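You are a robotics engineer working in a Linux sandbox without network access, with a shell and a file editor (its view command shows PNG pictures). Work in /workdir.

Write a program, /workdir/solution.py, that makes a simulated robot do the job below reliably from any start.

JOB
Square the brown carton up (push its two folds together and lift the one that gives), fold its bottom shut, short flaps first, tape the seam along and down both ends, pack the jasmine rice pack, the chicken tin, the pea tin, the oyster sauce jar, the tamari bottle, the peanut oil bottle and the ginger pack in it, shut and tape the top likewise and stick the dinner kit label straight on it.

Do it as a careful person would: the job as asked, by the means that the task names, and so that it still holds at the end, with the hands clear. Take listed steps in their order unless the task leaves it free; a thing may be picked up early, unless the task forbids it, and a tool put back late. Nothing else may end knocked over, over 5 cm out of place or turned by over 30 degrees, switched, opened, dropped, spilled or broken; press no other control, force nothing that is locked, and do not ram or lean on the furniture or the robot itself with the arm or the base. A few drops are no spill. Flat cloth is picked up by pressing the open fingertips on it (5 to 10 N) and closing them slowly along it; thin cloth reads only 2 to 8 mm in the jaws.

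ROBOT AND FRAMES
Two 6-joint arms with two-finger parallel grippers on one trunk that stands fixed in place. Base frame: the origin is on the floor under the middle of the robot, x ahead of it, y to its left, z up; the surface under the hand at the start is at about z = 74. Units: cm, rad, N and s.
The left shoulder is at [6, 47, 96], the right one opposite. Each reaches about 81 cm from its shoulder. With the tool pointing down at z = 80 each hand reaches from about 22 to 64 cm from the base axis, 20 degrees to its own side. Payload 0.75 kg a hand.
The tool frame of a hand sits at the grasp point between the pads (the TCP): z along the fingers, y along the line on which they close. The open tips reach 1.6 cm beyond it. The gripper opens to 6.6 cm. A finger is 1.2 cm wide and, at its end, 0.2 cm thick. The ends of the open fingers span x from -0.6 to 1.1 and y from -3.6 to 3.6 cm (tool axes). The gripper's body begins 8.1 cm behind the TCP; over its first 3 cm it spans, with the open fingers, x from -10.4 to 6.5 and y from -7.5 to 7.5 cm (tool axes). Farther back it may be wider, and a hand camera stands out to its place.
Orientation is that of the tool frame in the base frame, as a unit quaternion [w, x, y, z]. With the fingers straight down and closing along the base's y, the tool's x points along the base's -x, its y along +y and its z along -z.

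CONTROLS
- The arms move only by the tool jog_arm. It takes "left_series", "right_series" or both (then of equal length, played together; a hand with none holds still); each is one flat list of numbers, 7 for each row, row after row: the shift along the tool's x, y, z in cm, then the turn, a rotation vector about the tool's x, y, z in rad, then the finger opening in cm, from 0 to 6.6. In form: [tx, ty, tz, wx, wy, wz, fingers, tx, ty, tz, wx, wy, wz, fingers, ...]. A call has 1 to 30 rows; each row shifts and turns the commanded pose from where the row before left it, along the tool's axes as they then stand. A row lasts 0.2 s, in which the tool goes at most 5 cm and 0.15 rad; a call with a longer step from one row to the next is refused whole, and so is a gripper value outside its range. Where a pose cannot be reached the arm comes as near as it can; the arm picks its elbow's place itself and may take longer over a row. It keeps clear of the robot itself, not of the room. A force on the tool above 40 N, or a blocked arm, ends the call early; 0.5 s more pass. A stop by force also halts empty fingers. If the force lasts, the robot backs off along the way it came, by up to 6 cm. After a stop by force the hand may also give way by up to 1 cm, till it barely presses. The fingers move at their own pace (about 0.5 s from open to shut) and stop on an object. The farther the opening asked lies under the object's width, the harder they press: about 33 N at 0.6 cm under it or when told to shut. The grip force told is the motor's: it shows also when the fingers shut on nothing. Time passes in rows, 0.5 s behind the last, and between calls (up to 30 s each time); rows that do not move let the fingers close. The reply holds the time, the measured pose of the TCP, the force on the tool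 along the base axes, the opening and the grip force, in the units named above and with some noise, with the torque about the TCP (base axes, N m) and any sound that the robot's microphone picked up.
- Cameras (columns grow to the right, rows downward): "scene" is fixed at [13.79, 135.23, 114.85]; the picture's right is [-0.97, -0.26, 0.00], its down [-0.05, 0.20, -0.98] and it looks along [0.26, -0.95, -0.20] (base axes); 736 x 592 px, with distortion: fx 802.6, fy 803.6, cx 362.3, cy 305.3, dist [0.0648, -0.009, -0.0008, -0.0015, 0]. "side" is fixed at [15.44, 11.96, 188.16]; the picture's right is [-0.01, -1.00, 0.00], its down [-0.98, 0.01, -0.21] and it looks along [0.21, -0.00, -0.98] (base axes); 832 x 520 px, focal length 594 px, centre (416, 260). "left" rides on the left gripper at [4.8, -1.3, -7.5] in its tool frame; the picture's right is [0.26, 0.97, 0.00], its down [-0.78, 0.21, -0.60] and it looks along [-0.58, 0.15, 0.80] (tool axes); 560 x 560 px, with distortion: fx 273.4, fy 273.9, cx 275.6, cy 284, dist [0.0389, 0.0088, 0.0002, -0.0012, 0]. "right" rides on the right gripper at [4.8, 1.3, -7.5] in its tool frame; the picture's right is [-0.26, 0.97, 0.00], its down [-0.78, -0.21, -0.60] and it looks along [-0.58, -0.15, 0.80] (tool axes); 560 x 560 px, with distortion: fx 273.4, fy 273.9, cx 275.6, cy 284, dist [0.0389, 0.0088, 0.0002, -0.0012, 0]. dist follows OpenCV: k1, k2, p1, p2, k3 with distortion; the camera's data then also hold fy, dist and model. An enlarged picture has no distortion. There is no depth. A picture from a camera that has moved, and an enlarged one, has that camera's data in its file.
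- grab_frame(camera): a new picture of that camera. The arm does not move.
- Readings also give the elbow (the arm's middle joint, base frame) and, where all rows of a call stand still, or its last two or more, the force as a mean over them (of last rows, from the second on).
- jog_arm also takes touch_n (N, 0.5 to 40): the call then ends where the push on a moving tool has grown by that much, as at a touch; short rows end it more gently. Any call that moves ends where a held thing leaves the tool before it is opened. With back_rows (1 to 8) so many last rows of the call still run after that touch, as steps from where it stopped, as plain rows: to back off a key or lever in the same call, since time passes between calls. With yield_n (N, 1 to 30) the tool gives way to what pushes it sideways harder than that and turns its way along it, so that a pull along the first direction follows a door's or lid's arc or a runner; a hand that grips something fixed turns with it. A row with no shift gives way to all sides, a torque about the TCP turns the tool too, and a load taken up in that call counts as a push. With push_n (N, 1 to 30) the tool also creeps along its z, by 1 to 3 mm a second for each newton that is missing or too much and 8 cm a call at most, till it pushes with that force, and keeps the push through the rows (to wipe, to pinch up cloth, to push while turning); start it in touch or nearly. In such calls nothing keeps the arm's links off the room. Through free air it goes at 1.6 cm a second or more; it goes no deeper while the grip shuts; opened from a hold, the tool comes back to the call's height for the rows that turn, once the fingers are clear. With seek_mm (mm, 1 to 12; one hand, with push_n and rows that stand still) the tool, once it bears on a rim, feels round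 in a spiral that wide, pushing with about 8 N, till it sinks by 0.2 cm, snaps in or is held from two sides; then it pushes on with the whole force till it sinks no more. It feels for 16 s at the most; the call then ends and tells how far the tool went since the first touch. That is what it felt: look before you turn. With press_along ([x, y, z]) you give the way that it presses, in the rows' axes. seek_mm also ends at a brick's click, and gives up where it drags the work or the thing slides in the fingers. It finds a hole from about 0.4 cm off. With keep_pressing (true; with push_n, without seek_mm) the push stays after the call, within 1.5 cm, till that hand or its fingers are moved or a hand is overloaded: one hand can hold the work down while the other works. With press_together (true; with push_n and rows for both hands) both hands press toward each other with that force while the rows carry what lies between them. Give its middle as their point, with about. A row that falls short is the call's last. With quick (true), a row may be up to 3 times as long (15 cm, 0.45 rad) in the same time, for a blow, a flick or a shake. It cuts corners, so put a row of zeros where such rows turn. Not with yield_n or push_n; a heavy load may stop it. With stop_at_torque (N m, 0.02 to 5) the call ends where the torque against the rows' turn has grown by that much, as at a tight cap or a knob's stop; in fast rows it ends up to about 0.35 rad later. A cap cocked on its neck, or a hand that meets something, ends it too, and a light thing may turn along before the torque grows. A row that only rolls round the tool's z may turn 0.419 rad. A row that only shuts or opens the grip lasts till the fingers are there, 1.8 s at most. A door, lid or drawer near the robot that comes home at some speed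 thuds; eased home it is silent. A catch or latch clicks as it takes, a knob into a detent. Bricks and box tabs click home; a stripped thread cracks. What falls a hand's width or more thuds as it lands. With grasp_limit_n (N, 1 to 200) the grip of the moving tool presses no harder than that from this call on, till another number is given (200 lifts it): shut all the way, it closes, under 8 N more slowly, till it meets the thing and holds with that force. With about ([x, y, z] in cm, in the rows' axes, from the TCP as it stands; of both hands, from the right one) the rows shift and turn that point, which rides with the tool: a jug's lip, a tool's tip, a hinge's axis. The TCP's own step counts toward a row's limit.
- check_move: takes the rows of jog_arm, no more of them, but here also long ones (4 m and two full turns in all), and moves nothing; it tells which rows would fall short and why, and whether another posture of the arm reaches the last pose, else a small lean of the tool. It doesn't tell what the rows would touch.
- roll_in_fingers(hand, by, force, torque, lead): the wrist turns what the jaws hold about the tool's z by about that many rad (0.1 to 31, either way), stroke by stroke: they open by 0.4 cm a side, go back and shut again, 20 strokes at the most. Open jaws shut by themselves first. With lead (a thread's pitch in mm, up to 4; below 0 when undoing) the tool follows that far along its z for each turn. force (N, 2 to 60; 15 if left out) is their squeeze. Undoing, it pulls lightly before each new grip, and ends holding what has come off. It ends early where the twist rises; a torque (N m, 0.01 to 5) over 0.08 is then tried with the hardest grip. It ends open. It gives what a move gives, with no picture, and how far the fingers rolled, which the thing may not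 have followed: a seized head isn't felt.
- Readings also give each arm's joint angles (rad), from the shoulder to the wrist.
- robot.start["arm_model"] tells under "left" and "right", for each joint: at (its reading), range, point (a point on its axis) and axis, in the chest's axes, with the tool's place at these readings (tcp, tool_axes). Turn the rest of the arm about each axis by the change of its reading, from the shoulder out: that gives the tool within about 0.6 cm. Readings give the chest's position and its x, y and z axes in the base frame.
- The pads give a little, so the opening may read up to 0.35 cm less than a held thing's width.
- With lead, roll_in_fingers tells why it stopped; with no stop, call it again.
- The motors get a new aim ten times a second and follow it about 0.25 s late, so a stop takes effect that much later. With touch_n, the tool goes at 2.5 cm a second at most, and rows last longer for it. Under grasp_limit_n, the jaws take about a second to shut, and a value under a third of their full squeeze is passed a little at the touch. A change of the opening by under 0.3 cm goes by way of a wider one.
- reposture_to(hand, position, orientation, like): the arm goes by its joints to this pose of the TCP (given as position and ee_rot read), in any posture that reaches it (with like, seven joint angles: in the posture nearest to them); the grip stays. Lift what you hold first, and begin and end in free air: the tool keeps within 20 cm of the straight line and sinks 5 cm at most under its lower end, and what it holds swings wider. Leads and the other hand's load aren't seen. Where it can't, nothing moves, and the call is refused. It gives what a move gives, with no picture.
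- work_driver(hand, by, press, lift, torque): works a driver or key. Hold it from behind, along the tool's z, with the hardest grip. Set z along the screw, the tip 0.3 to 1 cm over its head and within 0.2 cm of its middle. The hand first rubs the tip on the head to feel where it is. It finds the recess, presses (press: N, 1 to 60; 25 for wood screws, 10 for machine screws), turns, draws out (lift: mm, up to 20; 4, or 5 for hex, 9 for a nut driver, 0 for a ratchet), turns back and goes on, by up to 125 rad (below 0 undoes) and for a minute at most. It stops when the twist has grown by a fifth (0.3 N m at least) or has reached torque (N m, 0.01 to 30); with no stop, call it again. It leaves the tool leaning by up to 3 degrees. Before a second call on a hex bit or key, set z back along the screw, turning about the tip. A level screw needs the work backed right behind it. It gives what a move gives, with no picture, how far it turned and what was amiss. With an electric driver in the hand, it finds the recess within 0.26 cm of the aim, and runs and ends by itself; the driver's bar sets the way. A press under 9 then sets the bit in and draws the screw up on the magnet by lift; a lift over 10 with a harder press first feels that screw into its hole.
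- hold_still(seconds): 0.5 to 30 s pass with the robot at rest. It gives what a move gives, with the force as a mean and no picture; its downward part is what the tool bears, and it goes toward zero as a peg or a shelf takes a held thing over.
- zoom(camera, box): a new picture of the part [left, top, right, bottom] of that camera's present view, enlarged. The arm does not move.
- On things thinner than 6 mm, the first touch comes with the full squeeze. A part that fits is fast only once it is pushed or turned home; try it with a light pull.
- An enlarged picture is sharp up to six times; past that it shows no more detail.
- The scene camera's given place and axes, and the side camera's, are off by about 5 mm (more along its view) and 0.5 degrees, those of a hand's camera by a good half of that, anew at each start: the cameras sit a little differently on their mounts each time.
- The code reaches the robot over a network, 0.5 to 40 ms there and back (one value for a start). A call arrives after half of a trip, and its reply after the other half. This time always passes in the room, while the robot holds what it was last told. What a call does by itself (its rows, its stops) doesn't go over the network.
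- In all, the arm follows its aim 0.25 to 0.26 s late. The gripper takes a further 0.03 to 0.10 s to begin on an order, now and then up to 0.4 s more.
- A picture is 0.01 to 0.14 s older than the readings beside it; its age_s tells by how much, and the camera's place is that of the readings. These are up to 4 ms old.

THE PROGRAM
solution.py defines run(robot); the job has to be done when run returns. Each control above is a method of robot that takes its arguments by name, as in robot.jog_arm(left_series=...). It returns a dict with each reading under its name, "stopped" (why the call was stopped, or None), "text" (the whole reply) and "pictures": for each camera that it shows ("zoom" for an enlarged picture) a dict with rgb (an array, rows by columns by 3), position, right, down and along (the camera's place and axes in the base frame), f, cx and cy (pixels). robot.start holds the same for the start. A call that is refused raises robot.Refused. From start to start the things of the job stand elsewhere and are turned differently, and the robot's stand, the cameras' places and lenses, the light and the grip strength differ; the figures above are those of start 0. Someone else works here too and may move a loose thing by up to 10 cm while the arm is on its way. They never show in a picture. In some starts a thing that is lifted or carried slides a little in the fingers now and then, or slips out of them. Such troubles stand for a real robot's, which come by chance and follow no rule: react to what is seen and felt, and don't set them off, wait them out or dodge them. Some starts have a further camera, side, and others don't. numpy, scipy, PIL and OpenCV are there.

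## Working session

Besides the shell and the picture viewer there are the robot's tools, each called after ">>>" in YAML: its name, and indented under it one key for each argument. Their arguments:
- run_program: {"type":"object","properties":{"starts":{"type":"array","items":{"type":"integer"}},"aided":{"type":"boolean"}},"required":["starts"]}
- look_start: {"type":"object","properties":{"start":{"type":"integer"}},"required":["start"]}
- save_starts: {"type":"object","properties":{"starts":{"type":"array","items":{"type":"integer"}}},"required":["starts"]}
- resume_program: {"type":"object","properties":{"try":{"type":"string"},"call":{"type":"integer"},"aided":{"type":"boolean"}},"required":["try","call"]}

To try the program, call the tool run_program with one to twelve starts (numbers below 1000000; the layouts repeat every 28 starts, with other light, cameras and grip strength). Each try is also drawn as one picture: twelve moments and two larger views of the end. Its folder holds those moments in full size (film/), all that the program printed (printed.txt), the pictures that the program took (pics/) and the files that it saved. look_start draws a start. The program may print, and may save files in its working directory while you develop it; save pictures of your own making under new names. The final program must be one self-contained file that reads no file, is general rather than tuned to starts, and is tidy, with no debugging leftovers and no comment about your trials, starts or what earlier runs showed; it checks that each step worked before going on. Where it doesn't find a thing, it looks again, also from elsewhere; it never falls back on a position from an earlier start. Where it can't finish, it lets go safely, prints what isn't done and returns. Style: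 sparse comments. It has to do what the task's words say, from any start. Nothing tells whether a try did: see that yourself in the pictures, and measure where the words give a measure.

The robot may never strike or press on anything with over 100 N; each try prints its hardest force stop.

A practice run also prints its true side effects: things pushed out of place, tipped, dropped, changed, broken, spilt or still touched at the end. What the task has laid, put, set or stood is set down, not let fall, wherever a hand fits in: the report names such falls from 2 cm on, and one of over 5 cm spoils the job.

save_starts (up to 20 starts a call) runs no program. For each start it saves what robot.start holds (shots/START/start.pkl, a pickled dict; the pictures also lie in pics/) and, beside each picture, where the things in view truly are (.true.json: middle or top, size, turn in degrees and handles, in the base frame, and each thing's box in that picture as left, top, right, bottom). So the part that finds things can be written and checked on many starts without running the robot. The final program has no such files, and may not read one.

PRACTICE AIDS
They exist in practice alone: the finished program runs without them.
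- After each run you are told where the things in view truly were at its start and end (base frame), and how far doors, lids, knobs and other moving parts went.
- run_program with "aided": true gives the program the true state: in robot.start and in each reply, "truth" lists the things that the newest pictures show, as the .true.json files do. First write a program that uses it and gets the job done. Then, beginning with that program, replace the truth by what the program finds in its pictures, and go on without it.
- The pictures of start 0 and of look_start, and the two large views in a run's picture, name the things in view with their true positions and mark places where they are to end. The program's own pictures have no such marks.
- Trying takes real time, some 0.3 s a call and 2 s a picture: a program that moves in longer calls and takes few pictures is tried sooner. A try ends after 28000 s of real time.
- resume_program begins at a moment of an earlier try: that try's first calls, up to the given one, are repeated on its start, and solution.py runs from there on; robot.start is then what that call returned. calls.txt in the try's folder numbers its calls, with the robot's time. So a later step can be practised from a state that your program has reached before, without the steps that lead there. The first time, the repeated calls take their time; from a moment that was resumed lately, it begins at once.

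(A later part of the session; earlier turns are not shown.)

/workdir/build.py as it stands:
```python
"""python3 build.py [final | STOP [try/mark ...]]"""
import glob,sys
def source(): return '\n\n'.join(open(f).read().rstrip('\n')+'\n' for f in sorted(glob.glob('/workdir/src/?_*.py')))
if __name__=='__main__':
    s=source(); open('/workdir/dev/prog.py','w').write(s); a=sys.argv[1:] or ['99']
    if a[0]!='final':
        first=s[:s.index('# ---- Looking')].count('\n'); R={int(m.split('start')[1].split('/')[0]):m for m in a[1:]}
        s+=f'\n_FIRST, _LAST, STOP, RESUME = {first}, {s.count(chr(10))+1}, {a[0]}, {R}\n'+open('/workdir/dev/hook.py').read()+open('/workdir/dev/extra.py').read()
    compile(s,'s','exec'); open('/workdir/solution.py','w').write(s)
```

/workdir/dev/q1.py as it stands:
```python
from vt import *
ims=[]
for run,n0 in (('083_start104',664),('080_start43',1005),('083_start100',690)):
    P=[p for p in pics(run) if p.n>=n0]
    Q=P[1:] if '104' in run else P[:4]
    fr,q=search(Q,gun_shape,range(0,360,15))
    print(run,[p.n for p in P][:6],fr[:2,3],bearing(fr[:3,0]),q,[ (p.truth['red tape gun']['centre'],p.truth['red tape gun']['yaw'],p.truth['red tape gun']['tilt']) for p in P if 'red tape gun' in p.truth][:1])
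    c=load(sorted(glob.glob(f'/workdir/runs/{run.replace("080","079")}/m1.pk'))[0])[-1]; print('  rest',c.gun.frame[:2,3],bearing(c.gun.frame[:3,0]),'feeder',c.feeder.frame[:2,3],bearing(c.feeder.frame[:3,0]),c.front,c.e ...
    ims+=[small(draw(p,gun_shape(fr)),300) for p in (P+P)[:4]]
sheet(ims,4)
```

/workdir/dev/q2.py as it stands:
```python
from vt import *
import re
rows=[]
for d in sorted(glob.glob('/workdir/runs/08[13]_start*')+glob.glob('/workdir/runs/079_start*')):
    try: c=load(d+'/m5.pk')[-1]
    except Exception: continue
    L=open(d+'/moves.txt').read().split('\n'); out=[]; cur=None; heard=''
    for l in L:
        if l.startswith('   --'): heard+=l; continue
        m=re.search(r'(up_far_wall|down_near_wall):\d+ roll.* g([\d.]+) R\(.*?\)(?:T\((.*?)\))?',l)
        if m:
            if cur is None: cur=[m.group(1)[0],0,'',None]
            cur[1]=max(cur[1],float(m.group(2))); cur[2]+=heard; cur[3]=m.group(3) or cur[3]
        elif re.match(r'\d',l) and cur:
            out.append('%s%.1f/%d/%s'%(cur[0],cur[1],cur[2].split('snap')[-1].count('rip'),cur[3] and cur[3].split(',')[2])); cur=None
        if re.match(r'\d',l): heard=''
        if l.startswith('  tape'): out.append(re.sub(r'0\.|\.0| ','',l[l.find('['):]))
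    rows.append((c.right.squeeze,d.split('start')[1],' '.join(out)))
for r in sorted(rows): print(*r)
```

```bash
cd /workdir && cat src/c_motion.py && cat src/i_run.py
```

```text
# ---- Motion ----

# How far each joint yields to the arm's weight, to its friction and to a load.
DROOP = vec(0, 2.7, 2, 5, 4, 0) / 1000
DRAG = vec(4, 16, 10, 5, 6, 5) / 1000
GIVE = vec(5, 8, 6, 40, 40, 55) / 1000
RAISE = vec(0, -1, 0, 0, 0, 0)


class Arm:
    def __init__(self, hands, side):
        self.hands, self.side, self.sign = hands, side, 1 if side == 'left' else -1
        self.errors, self.grip = np.zeros(18), OPEN
        self.carry()
        self.read(hands.robot.start)
        self.resync()
        self.home = self.solve(tip((34, 42 * self.sign, 106), lean(15, X), -X))

    def read(self, reply):
        s = -self.sign
        self.reading = np.delete(reply[self.side + '_joint angles'], 2) * (s, 1, 1, s, 1, s)
        self.gap, self.squeeze = reply[self.side + '_finger_gap'], reply[self.side + '_grip_force']

    def carry(self, thing=None, weight=0.0):
        self.held, self.weight, self.point = thing, weight, 1.6 * Z
        self.width, self.source = (self.gap, self.goal) if thing else (0, None)
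        self.hold = inv(self.goal) @ thing.frame if thing else np.eye(4)
        self.load = [part.moved(inv(self.goal)) for part in thing.parts()] if thing else []

    def check_load(self):
        thing = self.held
        if thing and self.gap < self.width / 3:
            thing.frame = pose((self.goal - self.source)[:3, 3] * (0.7, 0.7, 0)) @ self.source @ self.hold
            thing.lost = True
            self.carry()
            raise Slip(f'the {thing.name} slipped out of the fingers')
        if thing:
            thing.frame = self.goal @ self.hold

    def offset(self, q, errors=None):
        """How far the joints truly are from their readings."""
        errors = self.errors if errors is None else errors
        return np.radians(errors[:6] + errors[6:12] * weight_torques(self.side, q))

    def moment(self, T, force):
        centre = self.load[0].frame[:3, 3] if self.load else Z
        return np.cross(T[:3, :3] @ self.point, force) + np.cross(T[:3, :3] @ centre, self.weight * Z)

    def support(self, q):
        """What the command needs on top of a posture to bear the arm and its load, and to push with its point."""
        wrench = np.r_[self.weight * Z + self.force, self.moment(chain(self.side, q)[0], self.force)]
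        return GIVE * (jacobian(self.side, q).T @ wrench) / 100 - DROOP * weight_torques(self.side, q)

    def resync(self):
        self.force, self.push = np.zeros((2, 3))
        self.sent = chain(self.side, self.reading + self.support(self.reading))[0]
        self.q = self.reading + self.offset(self.reading)
        self.drag, self.trim = np.zeros((2, 6))

    def anchor(self):
        """Names the commanded pose outright, since it is not known after a stop."""
        robot, s = self.hands.robot, -self.sign
        self.resync()
        with contextlib.suppress(robot.Refused):
            self.read(robot.reposture_to(hand=self.side, position=self.sent[:3, 3].tolist(),
                                         orientation=np.roll(Rotation.from_matrix(self.sent[:3, :3]).as_quat(), 1).tolist(),
                                         like=np.insert(self.reading * (s, 1, 1, s, 1, s), 2, 0).tolist()))

    def renew(self):
        """Takes up pose and push again, which a stop of the other hand lets go too."""
        q, push = self.q, self.push
        self.anchor()
        self.push = push
        self.hands.send({self: [q] * 4})

    @property
    def goal(self):
        return chain(self.side, self.q)[0]

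    @property
    def at(self):
        return chain(self.side, self.reading + self.offset(self.reading))[0]

    @property
    def lag(self):
        return self.at[:3, 3] - self.goal[:3, 3]

    def parts(self, q):
        T = chain(self.side, q)[0]
        return arm_parts(self.side, q, max(self.gap, self.grip)) + [part.moved(T) for part in self.load]

    def solve(self, T, like=np.zeros(6)):
        options = [q for q in postures(self.side, T) if ease(q - self.offset(q)) > 0]
        require(options, f'the {self.side} hand cannot reach {T[:3, 3].round()}')
        return min(options, key=lambda q: np.abs(q - like).sum())

    def within_reach(self, T):
        outward = unit((apply(T, -HAND * Z) - SHOULDER[self.side]) * (1, 1, 0))
        return pose(-1.2 * max(0, stretch(self.side, T) - 59) * outward) @ T

    def room(self, way, q):
        """How near the joints come to their ends along a list of poses, begun in a posture."""
        least = ease(q - self.offset(q))
        for A, B in zip(way, way[1:]):
            count = int(max(np.array(apart(A, B)) / (4, 0.2))) + 1
            for t in np.arange(1, count + 1) / count:
                before, q = q, min(postures(self.side, blend(A, B, t)), key=lambda p: np.abs(p - q).sum(), default=None)
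                if q is None or np.abs(q - before).max() > 0.8:
                    return -1
                least = min(least, ease(q - self.offset(q)))
        return least

    def entry(self, way):
        """The room along a list of poses and the posture to begin it in."""
        rated = [(self.room(way, q), q) for q in postures(self.side, way[0])]
        return max(rated, key=lambda r: min(r[0], 0.15) - np.abs(r[1] - self.q).sum() / 200, default=(-1, None))

    def row(self, q, remaining):
        self.force = self.force + (self.push - self.force) / (remaining if self.push.any() else min(2, remaining))
        self.drag = np.clip(self.drag + (q - self.q) / 0.008, -1, 1)
        self.trim = self.trim * np.exp(-norm(q - self.q) / 0.5)
        self.q = q
        step = inv(self.sent) @ chain(self.side, q - self.offset(q) + self.support(q) + DRAG * self.drag + self.trim)[0]
        slide, spin = step[:3, 3], rotvec(step[:3, :3])
        slide, spin = slide / max(1, norm(slide) / 4.99), spin / max(1, norm(spin) / 0.149)
        self.sent = self.sent @ pose(slide, rot(spin))
        return [float(v) for v in (*slide, *spin, self.grip)]

    def move(self, *way, speed=18.0, push=0 * Z):
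        self.hands.move({self: way}, speed, lambda s: push)

    def slide(self, *offset, **options):
        self.move(shift(*offset) @ self.goal, **options)

    def back(self, distance, **options):
        self.move(self.goal @ shift(0, 0, -distance), **options)

    def fingers(self, gap):
        self.grip = min(gap, OPEN)
        self.hands.follow({self: [self.q]})

    def clasp(self, width):
        self.fingers(0)
        return max(0.1, width - 0.7) < self.gap < width + 0.6

    def correct(self, share=0.9):
        """Takes the present lag out of the moves that follow, except along a push."""
        lag = self.q - self.reading - self.offset(self.reading)
        if self.push.any():
            J, along = jacobian(self.side, self.q), unit(self.push)
            depth = np.r_[along, np.cross(self.goal[:3, :3] @ self.point, along)] @ J @ lag
            lag = lag - np.linalg.solve(J, np.r_[depth * along, 0, 0, 0])
        self.trim = np.clip(self.trim + share * lag, -0.04, 0.04)

    def track(self, corners):
        """The rows of a way by the joints; while the wrist passes through straight, no other joint moves."""
        rows = []
        for a, b in zip(corners, corners[1:]):
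            if a[4] * b[4] < 0 and (a != b).sum() > 1:
                straight = a + (b - a) * a[4] / (a[4] - b[4])
                rows += self.track([a, *[straight + np.clip(q, -0.3, 0.3) * np.eye(6)[4] for q in (a, b)], b])
                continue
            way = [chain(self.side, q)[0] for q in np.linspace(a, b, 9)]
            count = max(np.abs(b - a).max() / 0.2, 8 * (np.array([apart(*pair) for pair in zip(way, way[1:])]) / (4.2, 0.13)).max())
            rows += list(np.linspace(a, b, int(count) + 2)[1:])
        return rows

    def detours(self, end):
        middle = (self.q + end) / 2
        yield []
        for height in (0.12, 0.25, 0.45):
            yield [middle + height * RAISE]
            yield [self.q + height * RAISE, end + height * RAISE]
        for height in (0, 0.2, 0.4):
            yield [self.q + height * RAISE, self.home, end + height * RAISE]
        rng = np.random.default_rng(0)
        for _ in range(150):
            yield [q + RAISE * rng.uniform(0, 0.3) + rng.normal(0, spread, 6) * (0.5, 0.3, 0.5, 1, 1, 1)
                   for q, spread in ((self.q, 0.15), (middle, 0.6), (end, 0.15))]

    def route(self, end):
        """A track to a posture round what is in the way; the berth narrows only toward the two ends."""
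        obstacles = self.hands.obstacles(self)
        first, last = (clearances(self.parts(q), obstacles) for q in (self.q, end))
        widest = np.where(np.minimum(first, last) < -1, np.minimum(first, last), 3)
        best, chosen = -1.5, None
        for vias in self.detours(end):
            if any(ease(q) < min(0.1, ease(self.q), ease(end)) for q in vias):
                continue
            track = self.track([self.q, *vias, end])
            spare = 0
            for k, q in enumerate(track):
                berth = np.minimum(widest, np.minimum(first + 0.7 * k, last + 0.7 * (len(track) - k - 2)))
                spare = min(spare, (clearances(self.parts(q), obstacles) - berth).min())
                if spare <= best:
                    break
            else:
                best, chosen = spare, track
                if best > -0.1:
                    break
        require(chosen, f'the {self.side} hand finds no free way')
        return chosen

    def travel(self, end):
        self.push = 0 * Z
        require(any(self.hands.play({self: self.route(end)}) for _ in range(4)), f'the {self.side} hand is held up')

    def reach(self, *way):
        """Travels to the first of some poses, in a posture from which the rest can be followed."""
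        room, q = self.entry(way)
        require(room > 0, f'the {self.side} hand cannot work at {way[-1][:3, 3].round()}')
        self.travel(q)

    def park(self):
        self.grip = self.grip if self.held else OPEN
        if np.abs(self.q - self.home).max() > 0.01:
            self.travel(self.home)


class Hands:
    def __init__(self, robot):
        self.robot, self.heard = robot, ''
        self.left, self.right = self.arms = [Arm(self, side) for side in SIDES]

    def other(self, arm):
        return self.arms[arm is self.left]

    def obstacles(self, arm):
        return FURNITURE + self.other(arm).parts(self.other(arm).q)

    def note(self, reply):
        self.heard += str(reply.get('heard', ''))
        for arm in self.arms:
            arm.read(reply)
        return reply['stopped'] or next((key for key in reply if 'out of reach' in key), None)

    def wait(self, seconds):
        self.note(self.robot.hold_still(seconds=seconds))

    def send(self, tracks):
        series = {arm.side + '_series': [v for k, q in enumerate(track[:30]) for v in arm.row(q, len(track) - k)]
                  for arm, track in tracks.items()}
        return self.note(self.robot.jog_arm(**series))

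    def play(self, tracks):
        """Sends joint tracks of equal length; False if the robot stopped short."""
        for first in range(0, max(map(len, tracks.values())), 30):
            stop = self.send({arm: track[first:] for arm, track in tracks.items()})
            for arm in self.arms:
                if stop and arm in tracks:
                    arm.anchor()
                elif stop:
                    arm.renew()
                elif np.abs(arm.q - arm.reading).max() > 1.5:
                    arm.q = arm.solve(arm.goal, arm.reading)
            for arm in self.arms:
                arm.check_load()
            if stop:
                return False
        return True

    def follow(self, tracks):
        """Plays tracks, and goes on more slowly after a stop, which the joints' friction alone can cause."""
        pushes = {arm: arm.push for arm in tracks}
        for _ in tries(3, 'a hand is held up'):
            for arm in tracks:
                arm.push = pushes[arm]
            if self.play(tracks):
                return
            done = sum(norm(np.array(track) - arm.q) for arm, track in tracks.items()).argmin()
            tracks = {arm: [q for pair in zip([arm.q, *track[done:]], track[done:]) for q in np.linspace(*pair, 3)[1:]]
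                      for arm, track in tracks.items()}

    def move(self, ways, speed=18.0, push=None):
        """Moves one hand or both straight through their lists of poses, leg for leg, while a push builds up or fades."""
        for arm in ways:
            arm.push = push(arm.sign) if push else 0 * Z
        legs = max(len(way) for way in ways.values())
        ways = {arm: [arm.goal, *way] + [way[-1]] * (legs - len(way)) for arm, way in ways.items()}
        pace = vec(0.2 * speed, min(0.12, 0.02 * speed))
        clock = np.cumsum([0] + [1e-3 + max((apart(*way[k:k + 2]) / pace).max() for way in ways.values()) for k in range(legs)])
        rows = int(max(clock[-1], *[norm(arm.push - arm.force) / 4 for arm in ways])) + 1
        moments = np.interp(np.linspace(0, clock[-1], rows + 1)[1:], clock, np.arange(legs + 1)) - 1e-9
        tracks = {arm: [arm.q] for arm in ways}
        for (arm, way), s in itertools.product(ways.items(), moments):
            tracks[arm].append(arm.solve(blend(way[int(s)], way[int(s) + 1], s % 1), tracks[arm][-1]))
            require(np.abs(tracks[arm][-1] - tracks[arm][-2]).max() < 2, f'the {arm.side} wrist is at its end')
        self.follow({arm: track[1:] for arm, track in tracks.items()})

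    def both(self, way, speed=18.0, push=None):
        """Moves each hand through the poses that a function gives for its side, 1 or -1."""
        self.move({arm: way(arm.sign) for arm in self.arms}, speed, push)
# ---- The job ----

def steps(cell):
    yield 'find everything', survey
    yield 'make room', lambda cell: make_room(cell, workroom(cell))
    yield 'open the carton', open_up
    yield 'stand it up', stand_up
    yield 'square it', square
    yield 'fold the bottom', shut_bottom
    yield 'tape the bottom', tape
    yield 'make room for packing', lambda cell: make_room(cell, packing_room(cell))
    yield 'turn the carton over', turn_over
    yield 'spread the top flaps', spread_flaps
    for thing in cell.groceries:
        yield f'pack the {thing.name}', lambda cell, thing=thing: pack(cell, thing)
    yield 'fold the top', shut_top
    yield 'tape the top', tape
    yield 'stick the label on', label


def let_go(cell):
    """Puts back what the hands hold and takes them clear."""
    for arm in cell.arms[::-1]:
        if arm.held is cell.gun:
            arm.slide(0, 0, 8, speed=8)
            return_gun(cell)
        elif arm.held in cell.groceries:
            arm.move(arm.within_reach(shift(0, 0, max(0, 97 - arm.goal[2, 3])) @ arm.goal), speed=10)
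            place(arm, arm.source, 5)
        elif clearance(arm.parts(arm.q), cell.loose()) < 2:
            arm.carry()
            arm.fingers(arm.gap + 1)
            arm.move(arm.within_reach(shift(0, 0, 4) @ arm.goal @ shift(0, 0, -5)), speed=8)
        arm.park()


def gather(cell):
    """Finds what has slipped out of the fingers and stands up what has fallen over."""
    for thing in cell.things:
        if thing.lost:
            cell.unseen = [UNSEEN]
            cell.find(thing, cell.arms)
            cell.unseen = []
    for thing in cell.groceries:
        stand_again(cell, thing)


def attempt(cell, step):
    for remaining in range(7, -1, -1):
        try:
            gather(cell)
            return step(cell)
        except (Trouble, cell.robot.Refused) as trouble:
            print(trouble)
            require('crash' not in cell.heard, 'something fell and broke')
            if not remaining or step in (stand_up, square, shut_bottom, tape, turn_over, spread_flaps, shut_top, label):
                raise
            let_go(cell)


def run(robot):
    cell = Cell(robot)
    pending = list(steps(cell))
    try:
        while pending:
            attempt(cell, pending[0][1])
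            pending.pop(0)
    except Exception as trouble:
        print(f'Stopped because {trouble}. Not done:', ', '.join(name for name, _ in pending))
        with contextlib.suppress(Trouble, robot.Refused):
            let_go(cell)
```

```bash
cd /workdir && cat src/f_groceries.py && sed -n 1,200p src/b_shapes.py | grep -n "def gun_shape" -A22
```

```text
# ---- Groceries ----

SLOTS = ((-7, -2.1, 0), (6.3, 3.1, 0), (7, -3.4, 0), (1.6, -0.6, 0), (-7.3, 3.8, 0), (-0.9, -5, 0), (-1.3, 4.6, 90))


def slot(cell, thing, carton):
    x, y, yaw = SLOTS[cell.groceries.index(thing)]
    return carton.frame @ spot(x, y, -5.1, yaw)


def holds(arm, thing, frame, obstacles, slack=2, rise=5):
    """For each tilt and width of grip, the room that it leaves round a thing and the best tool pose."""
    best = {}
    for tilt, azimuth in itertools.product(range(0, 90 if thing.fallen else 41, 8), range(0, 360, 10 if thing.round else 90)):
        T = frame @ turn(Z, azimuth) @ tip((0.8 * sin(tilt), 0, thing.height - thing.bite), lean(tilt, X), -X)
        width = thing.head[1 - azimuth // 90 % 2]
        spare = 59.7 - max(stretch(arm.side, shift(0, 0, z) @ T) for z in (0, rise))
        for q in postures(arm.side, T)[:1] if spare > 0 else []:
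            gap = clearance(hand_parts(T, min(OPEN, width + slack)), obstacles + FURNITURE) + 0.5
            room = min(2, spare, gap, 10 * ease(q), 10 * q[4] - 2, 1.5 * (OPEN - width)) - tilt / 200 - abs(q[5]) / 20
            if room > best.get((tilt, width), [-1])[0]:
                best[tilt, width] = room, T
    return best


def common(here, there):
    """The room, the width and the two tool poses of the best grip that suits two places."""
    options = [(min(here[key][0], there[key][0]), key[1], here[key][1], there[key][1]) for key in here if key in there]
    return max(options, key=lambda option: option[0], default=(-1, None, None, None))


def straddle(arm, thing, grasp):
    """Lowers the open fingers round a grocery, a little to one side if a finger comes down on it."""
    for aside in (0, 0.5, -1):
        thing.frame = pose(aside * arm.goal[:3, 1]) @ thing.frame
        arm.move(shift(0, 0, 2.4) @ thing.frame @ grasp, thing.frame @ grasp, speed=5)
        if arm.lag[2] < 0.7:
            return


def pick(cell, arm, thing, there):
    """Takes a grocery up in a grip that suits its destination; returns the tool pose for that."""
    for count in tries(5, f'the {thing.name} does not stay in its place'):
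        room, width, T, end = common(holds(arm, thing, thing.frame, cell.loose(thing)), there)
        require(room > -0.3, f'the {thing.name} cannot be grasped')
        grasp, hover = inv(thing.frame) @ T, shift(0, 0, 2) @ T @ shift(0, 0, -7)
        arm.grip = OPEN
        arm.reach(arm.within_reach(hover), shift(0, 0, 3) @ T, T)
        if cell.sight(thing, arm) < 1.5 + count / 4:
            arm.move(shift(0, 0, 5) @ thing.frame @ grasp, shift(0, 0, 3) @ thing.frame @ grasp, speed=12)
            if cell.sight(thing, arm) < 1 + count / 4:
                arm.grip = min(OPEN, width + 2)
                arm.correct()
                straddle(arm, thing, grasp)
                require(arm.clasp(width), f'the fingers missed the {thing.name}')
                arm.carry(thing, 1.2)
                end = end @ pose(arm.lag @ arm.goal[:3, :3] * (1, 0, 1))
                arm.slide(0, 0, 5, speed=10)
                return end


def place(arm, T, rise):
    """Sets a grocery down, a little to one side if it meets something on the way."""
    def lower(T):
        arm.move(shift(0, 0, rise - 2) @ T, speed=8)
        arm.correct()
        for z in np.linspace(rise - 2, 0.15, rise // 2)[1:]:
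            arm.move(shift(0, 0, z) @ T, speed=7)
            if arm.lag[2] > 1.1:
                break
        return z + arm.lag[2] < 1.8

    arm.reach(shift(0, 0, rise) @ T, T)
    for count in tries(5, f'the {arm.held.name} cannot be set down'):
        aside = bool(count) * heading(bearing(T[:3, 0]) + (0, 0, 180, 90, 270)[count])
        if lower(pose(aside) @ T):
            break
        arm.move(shift(0, 0, rise) @ T, speed=10)
    arm.carry()
    arm.fingers(arm.gap + 0.9)
    arm.slide(0, 0, rise, speed=10)


def slot_holds(cell, thing, carton):
    earlier = cell.groceries[:cell.groceries.index(thing)]
    inside = [part for other in earlier for part in other.shape(slot(cell, other, carton))]
    options = holds(cell.left, thing, slot(cell, thing, carton), carton.parts() + inside, 0.7, 13)
    most = common(options, options)[0]
    return {key: (room + max(0, 1.1 - most), T) for key, (room, T) in options.items() if room > min(0.5, most - 0.35)}


def free_spots(cell, thing, avoid, rest):
    """Places on the table for a grocery, from the left edge inward."""
    others, rated, foot = cell.loose(thing, cell.carton), [], thing.parts()[0]
    radius = thing.height / 2 if rest[2, 2] < 0.5 else foot.half[0] if foot.curved else 0.9 * norm(foot.half[:2])
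    for x, y in itertools.product(np.arange(cell.front + 4.5, 62, 1.5), np.arange(min(cell.edge - 4, 54), -15, -1.5)):
        body = [drum(shift(x, y, TABLE), radius, 0, thing.height, None)]
        gap = clearance(body, others)
        if gap > 1.3 and clearance(body, avoid) > 0:
            rated.append((2 * min(gap, 2.5) + y / 3 - x / 12, x, y))
    return [shift(x, y, TABLE) for _, x, y in sorted(rated, reverse=True)]


def set_aside(cell, arm, thing, avoid, onward=None, rest=np.eye(4)):
    """Puts a grocery on a free spot from which the left hand can take it on; False if there is none."""
    obstacles = cell.loose(thing)
    here = holds(arm, thing, thing.frame, obstacles)
    spots = free_spots(cell, thing, avoid, rest)
    for need in (0.8, 0):
        for ground in spots if common(here, here)[0] > need else []:
            outward = bearing(ground[:3, 3] - SHOULDER['left'])
            for frame in [ground @ turn(Z, outward + yaw) @ rest for yaw in ((0,) if thing.round else (0, 45, 90, -45))]:
                there = holds(arm, thing, frame, obstacles)
                later = there if arm is cell.left else holds(cell.left, thing, frame, obstacles)
                if min(common(here, there)[0], common(later, onward or later)[0]) > need:
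                    cell.other(arm).park()
                    place(arm, pick(cell, arm, thing, there), 5)
                    return True
    return False


def make_handy(cell, thing, carton, avoid):
    """Moves a grocery that is in the way or cannot be packed from where it stands; False while that is still so."""
    onward = slot_holds(cell, thing, carton)
    if clearance(thing.parts(), avoid) > 0 and common(holds(cell.left, thing, thing.frame, cell.loose(thing)), onward)[0] > 0.45:
        return True
    return set_aside(cell, cell.left, thing, avoid, onward)


def hand_over(cell, thing):
    here = holds(cell.left, thing, thing.frame, [])
    return common(here, here)[0] <= 0 and set_aside(cell, cell.right, thing, cell.carton.parts())


def stand_again(cell, thing):
    """Stands a fallen grocery up, if need be after laying it where that can be done."""
    for _ in range(3):
        if thing.fallen:
            moves = itertools.product((np.eye(4), *thing.sides), cell.arms)
            require(any(set_aside(cell, arm, thing, cell.carton.parts(), None, rest) for rest, arm in moves), f'the {thing.name} lies out of reach')


def pack(cell, thing):
    cell.right.park()
    cell.measure(cell.left, 1, 8)
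    if not make_handy(cell, thing, cell.carton, cell.carton.parts()):
        hand_over(cell, thing)
        raise Trouble(f'the {thing.name} stands out of reach')
    place(cell.left, pick(cell, cell.left, thing, slot_holds(cell, thing, cell.carton)), 13)
170:def gun_shape(T):
171-    roll = T @ shift(4.15, 1.1, 0)
172-    return [drum(roll, 5.25, 0.5, 5.2, 'amber'), drum(roll, 3.6, 5.2, 5.3, 'red'),
173-            Part(T, (-15.35, -2.7, 1.6), (-2, -0.7, 4.2), 'red'), drum(T @ shift(14.1, -5, 0), 1.25, 0.3, 5.5, 'black')]
174-
175-
176-def tape_shape(T):
177-    """The tape on the gun, from the roll to the roller."""
178-    roller = T @ spot(14.1, -5, 0, -12)
179-    return [drum(T @ shift(4.15, 1.1, 0), 5.25, 0.5, 5.3, 'tape'), drum(roller, 1.3, 0.5, 5.3, 'tape'),
180-            Part(roller, (-9, -1.3, 0.5), (0, 0, 5.3), 'tape')]
181-
182-
183-def label_shape(T):
184-    return [Part(T, (-5.7, -3.8, -0.02), (2.5, 3.8, 0.02), 'white'), Part(T, (2.5, -3.8, -0.02), (5.7, 3.8, 0.02), 'red')]
185-
186-
187-def feeder_shape(T):
188-    return label_shape(T @ shift(0, 0, 7.5)) + [Part(T, (-2.3, -5.9, 0), (8.6, 5.9, 7.2), 'black')]
189-
190-
191-SHAPES = {
192-    'jasmine rice pack': pack_shape(5.6, 4, 8.8, 'rust'),
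```

```bash
cd /workdir/dev && cat vt.py | head -60; PYTHONPATH=.. python3 q2.py
```

```text
"""offline vision test helpers"""
import sys,pickle,time,os; sys.path[:0]=['/workdir','/workdir/dev']
import build; open('/workdir/dev/prog.py','w').write(build.source())
from prog import *
np.set_printoptions(precision=2,suppress=True,linewidth=200)
class A:
    gap=6.6
    def __init__(s,side): s.side=side; s.errors=np.zeros(18)
    def offset(s,q,e): return np.radians(e[:6]+e[6:12]*weight_torques(s.side,q))
def survey(s,errors=None):
    D,T=pickle.load(open(f'/workdir/data/survey{s}.pkl','rb')); arms={k:A(k) for k in SIDES}; P=[]
    if errors is not None: arms['left'].errors,arms['right'].errors=errors[:18],errors[18:36]
    for k,d,q in D:
        arms[k].reading=q[k]; o=SIDES[k=='left']; P.append(Picture(d,arms[k],arm_parts(o,q[o],6.6)))
    return P,T
def draw(p,parts,im=None,col=(0,255,0)):
    im=p.rgb.copy() if im is None else im
    for u in Outline(p,parts,2).pixels: im[tuple(np.clip(np.rint(u[::-1]).astype(int),0,559))]=col
    return im
def crop(p,im,at,size,out=240):
    u=p.project(np.array(at)); r=max(10,p.focal[0]*size/norm(at-p.place[:3,3])); M=np.array([[out/2/r,0,out/2-u[0]*out/2/r],[0,out/2/r,out/2-u[1]*out/2/r]])
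    return cv2.warpAffine(im,M,(out,out),flags=cv2.INTER_LINEAR)
def sheet(ims,cols,f='/workdir/v/a.jpg'):
    ims=ims+[ims[0]*0]*(-len(ims)%cols); cv2.imwrite(f,np.vstack([np.hstack(ims[i:i+cols]) for i in range(0,len(ims),cols)])[...,::-1],[1,92])
STARTS=(1,9,14,15,16,20,21,25)
def tpose(T,n): t=T[n]; return spot(*t['centre'][:2],74,t['yaw']+90*('label' in n))
import prog,glob
class U(pickle.Unpickler):
    def persistent_load(s,n): return getattr(prog,n,None)
def _pset(p,d): vars(p).update(d,rgb=np.ascontiguousarray(cv2.imdecode(d['rgb'],1)[...,::-1]),clear=cv2.imdecode(d['clear'],0))
Picture.__setstate__=_pset
def load(f): return U(open(f if f[0]=='/' else f'/workdir/runs/{f}.pk','rb')).load()
def pics(run,word=''): return [p for p in map(load,sorted(glob.glob(f'/workdir/runs/{run}/p[0-9]*.pk'))) if word in p.where]
def small(im,n=330): return cv2.resize(im,(n,n),interpolation=cv2.INTER_AREA)Traceback (most recent call last):
  File "/workdir/dev/q2.py", line 1, in <module>
    from vt import *
  File "/workdir/dev/vt.py", line 4, in <module>
    from prog import *
  File "/workdir/dev/prog.py", line 5, in <module>
    import cv2
ModuleNotFoundError: No module named 'cv2'
```

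```bash
cd /workdir/dev && echo $PYTHONPATH; python3 q2.py; python3 q1.py
```

```text
19.8 74 u2.5/2/-1.9 d3.0/0/-5.3 d3.0/2/-5.0 [67,1,78] u2.7/2/-2.4 d2.9/1/-4.7 [1,1,1] u2.7/3/-1.5 d2.8/3/-4.5 [1,1,1]
20.3 104 u2.7/2/-3.0 d3.2/2/-6.9 [1,1,1] u3.0/1/-2.6 u3.3/1/-3.8 u3.3/1/-3.8 d3.1/1/-6.9 [1,67,33]
23.6 64 u2.5/2/-2.2 d2.8/1/-4.7 [1,1,67] u2.6/2/-2.4 d2.9/2/-4.5 [1,67,1]
23.6 65 u2.6/2/-2.3 d2.6/1/-5.2 [1,1,67] u2.6/2/-2.7 d2.8/2/-4.5 [1,1,1]
24.0 45 u2.4/2/-1.3 d2.6/2/-5.1 [1,78,1] u2.5/1/-2.7 u2.6/3/-1.2 d2.6/2/-4.5 [1,1,1]
24.0 72 u2.5/2/-1.4 d2.8/2/-5.4 [1,1,1] u2.6/1/-2.1 u2.6/2/-0.8 d2.6/1/-5.4 [1,1,1]
24.4 47 u2.4/1/-2.5 u2.5/2/-2.9 d2.7/2/-4.9 [1,1,1]
24.8 42 u2.4/2/-2.4 d2.5/2/-4.8 [1,1,1] u2.9/2/-2.1 d2.9/2/-4.6 [1,1,1]
25.1 47 u2.4/2/-1.8 d2.6/2/-4.5 [1,1,1] u2.4/2/-2.3 d2.7/2/-4.6 [1,1,1]
25.2 52 u2.4/1/-1.9 u2.5/3/-1.4 d2.7/2/-4.8 [1,1,1] u2.6/2/-3.0 d2.8/2/-4.6 [1,1,1]
25.3 63 u2.5/2/-1.2 d2.6/1/-4.6 [1,78,78] u2.5/1/-2.1 u2.6/3/-1.0 d2.5/2/-4.6 [1,1,1]
25.7 96 u2.5/4/-1.3 d2.5/0/-4.8 d2.6/3/-4.3 [57,1,1] u2.5/4/None d2.4/2/None [1,1,1] u2.5/2/-1.2 d2.5/2/-4.5 [1,89,1]
27.9 106 u2.4/2/-1.4 d2.4/2/-5.0 [1,78,1] u2.5/1/-2.5 u2.7/2/-2.9 d2.5/2/-5.2 [1,1,1]
28.5 55 u2.4/1/-1.9 u2.5/4/-1.2 d2.7/2/-4.8
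29.0 97 u2.3/3/-0.6 d2.5/2/-4.8 [1,1,1] u2.6/3/-0.9 d2.5/2/-4.9 [1,1,1]
29.4 55 u2.4/2/-1.7 d2.6/2/-4.7 [1,88,1] u2.5/1/-2.0 u2.7/2/-1.4 d2.6/2/-5.4 [1,78,1]
29.6 29 u2.3/2/-1.2 d2.5/2/-4.7 [1,1,1] u2.5/3/-1.2 d2.6/2/None [1,1,1]
32.5 81 u2.2/2/-0.6 d2.5/2/-4.5 [1,1,1] u2.3/2/-1.8 d2.4/2/-4.3 [1,89,1]
32.6 59 u2.3/2/None d2.2/2/None [1,89,1] u2.4/2/None d2.4/2/None [1,89,1]
32.6 62 u2.2/2/-1.0 d2.3/2/-4.7 [1,78,1] u2.4/1/-3.0 u2.5/1/-3.1 u2.5/1/-1.9 d2.2/1/-5.7 [1,78,1]
32.7 99 u2.2/2/-0.8 d2.5/1/-4.8 [1,67,78] u2.5/3/-1.7 d2.3/2/-4.8 [1,1,1]
32.8 43 u2.2/2/-0.7 d2.4/2/-4.7 [1,89,1] u2.3/3/-1.5 d2.3/2/-4.8 [1,1,1]
32.9 103 u2.3/2/0.6 d2.5/2/-4.9 [1,78,1] u2.3/2/-1.6 d2.4/2/-4.7 [1,1,1]
32.9 107 u2.3/2/None d2.5/2/None [1,89,1] u2.5/3/-1.2 d2.5/3/-4.7 [1,1,1]
32.9 56 u2.2/2/-1.7 d2.4/2/-4.3 [1,78,1] u2.4/2/-1.7 d2.5/2/-4.5 [1,78,1]
32.9 60 u2.2/2/-0.6 d2.3/4/-4.4 [1,89,1] u2.5/2/-2.1 d2.4/2/-5.1 [1,1,1]
32.9 98 u2.2/3/-1.2 d2.2/0/-4.4 d2.3/3/-3.9 [1,1,1] u2.3/2/-1.3 d2.4/2/-4.8 [1,89,1]
33.0 105 u2.2/3/-1.2 d2.4/2/-4.6 [1,1,1] u2.2/2/-1.7 d2.4/2/-4.6 [1,78,1]
33.1 38 u2.2/3/-1.4 d2.4/3/-4.5 [1,1,1]
33.1 58 u2.2/2/-0.7 d2.2/2/-4.6 [1,89,1] u2.3/2/-1.5 d2.4/2/-4.9 [1,89,1]
33.1 69 u2.3/3/-1.0 d2.5/2/-4.8 [1,1,1] u2.5/2/None d2.4/2/None [1,1,1]
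33.2 102 u2.2/2/-0.5 d2.3/2/-4.6 [1,78,1] u2.3/2/-1.3 d2.5/2/-4.6 [1,89,1]
33.2 43 u2.2/3/-1.4 d2.4/3/-3.9
33.3 100 u2.3/2/0.1 d2.4/2/-4.6 [1,89,1] u2.4/2/-0.7 d2.4/2/-5.1
33.3 101 u2.2/3/-0.9 d2.5/0/-4.4 d2.6/4/-4.3 [75,1,1] u2.5/2/None d2.3/2/None [1,1,1] u2.3/2/-0.9 d2.4/2/-4.6 [1,89,1]
33.8 82 u2.4/2/-1.9 d2.3/2/-3.2 [1,1,1] u2.5/2/-2.4 d2.7/1/-3.2 [1,1,78]
083_start104 [664, 668, 671] [ 49.23 -40.15] 75.21507644570605 0.2164846346290093 []
  rest [ 40.04 -33.82] 9.553683289435805 feeder [ 60.98 -31.15] -0.17953638138899722 20.5 54.0
080_start43 [1008, 1011, 1015, 1018, 1021] [ 71.85 -39.7 ] 131.78662719869135 0.11486440381377878 [([72.6, -36.7, 76.9], 167.0, 0)]
  rest [ 45.87 -33.78] 6.907561212695805 feeder [ 67.69 -21.57] 1.4806049174178808 26.0 53.5
083_start100 [696, 699, 702, 705, 708, 711] [ 62.11 -69.16] 63.502494363200526 0.07443779859126688 [([66.3, -68.1, 76.9], 113.0, 0)]
  rest [ 40.4  -51.85] 14.342506628455592 feeder [ 71.05 -46.65] 2.1419337724861167 20.5 34.0
```

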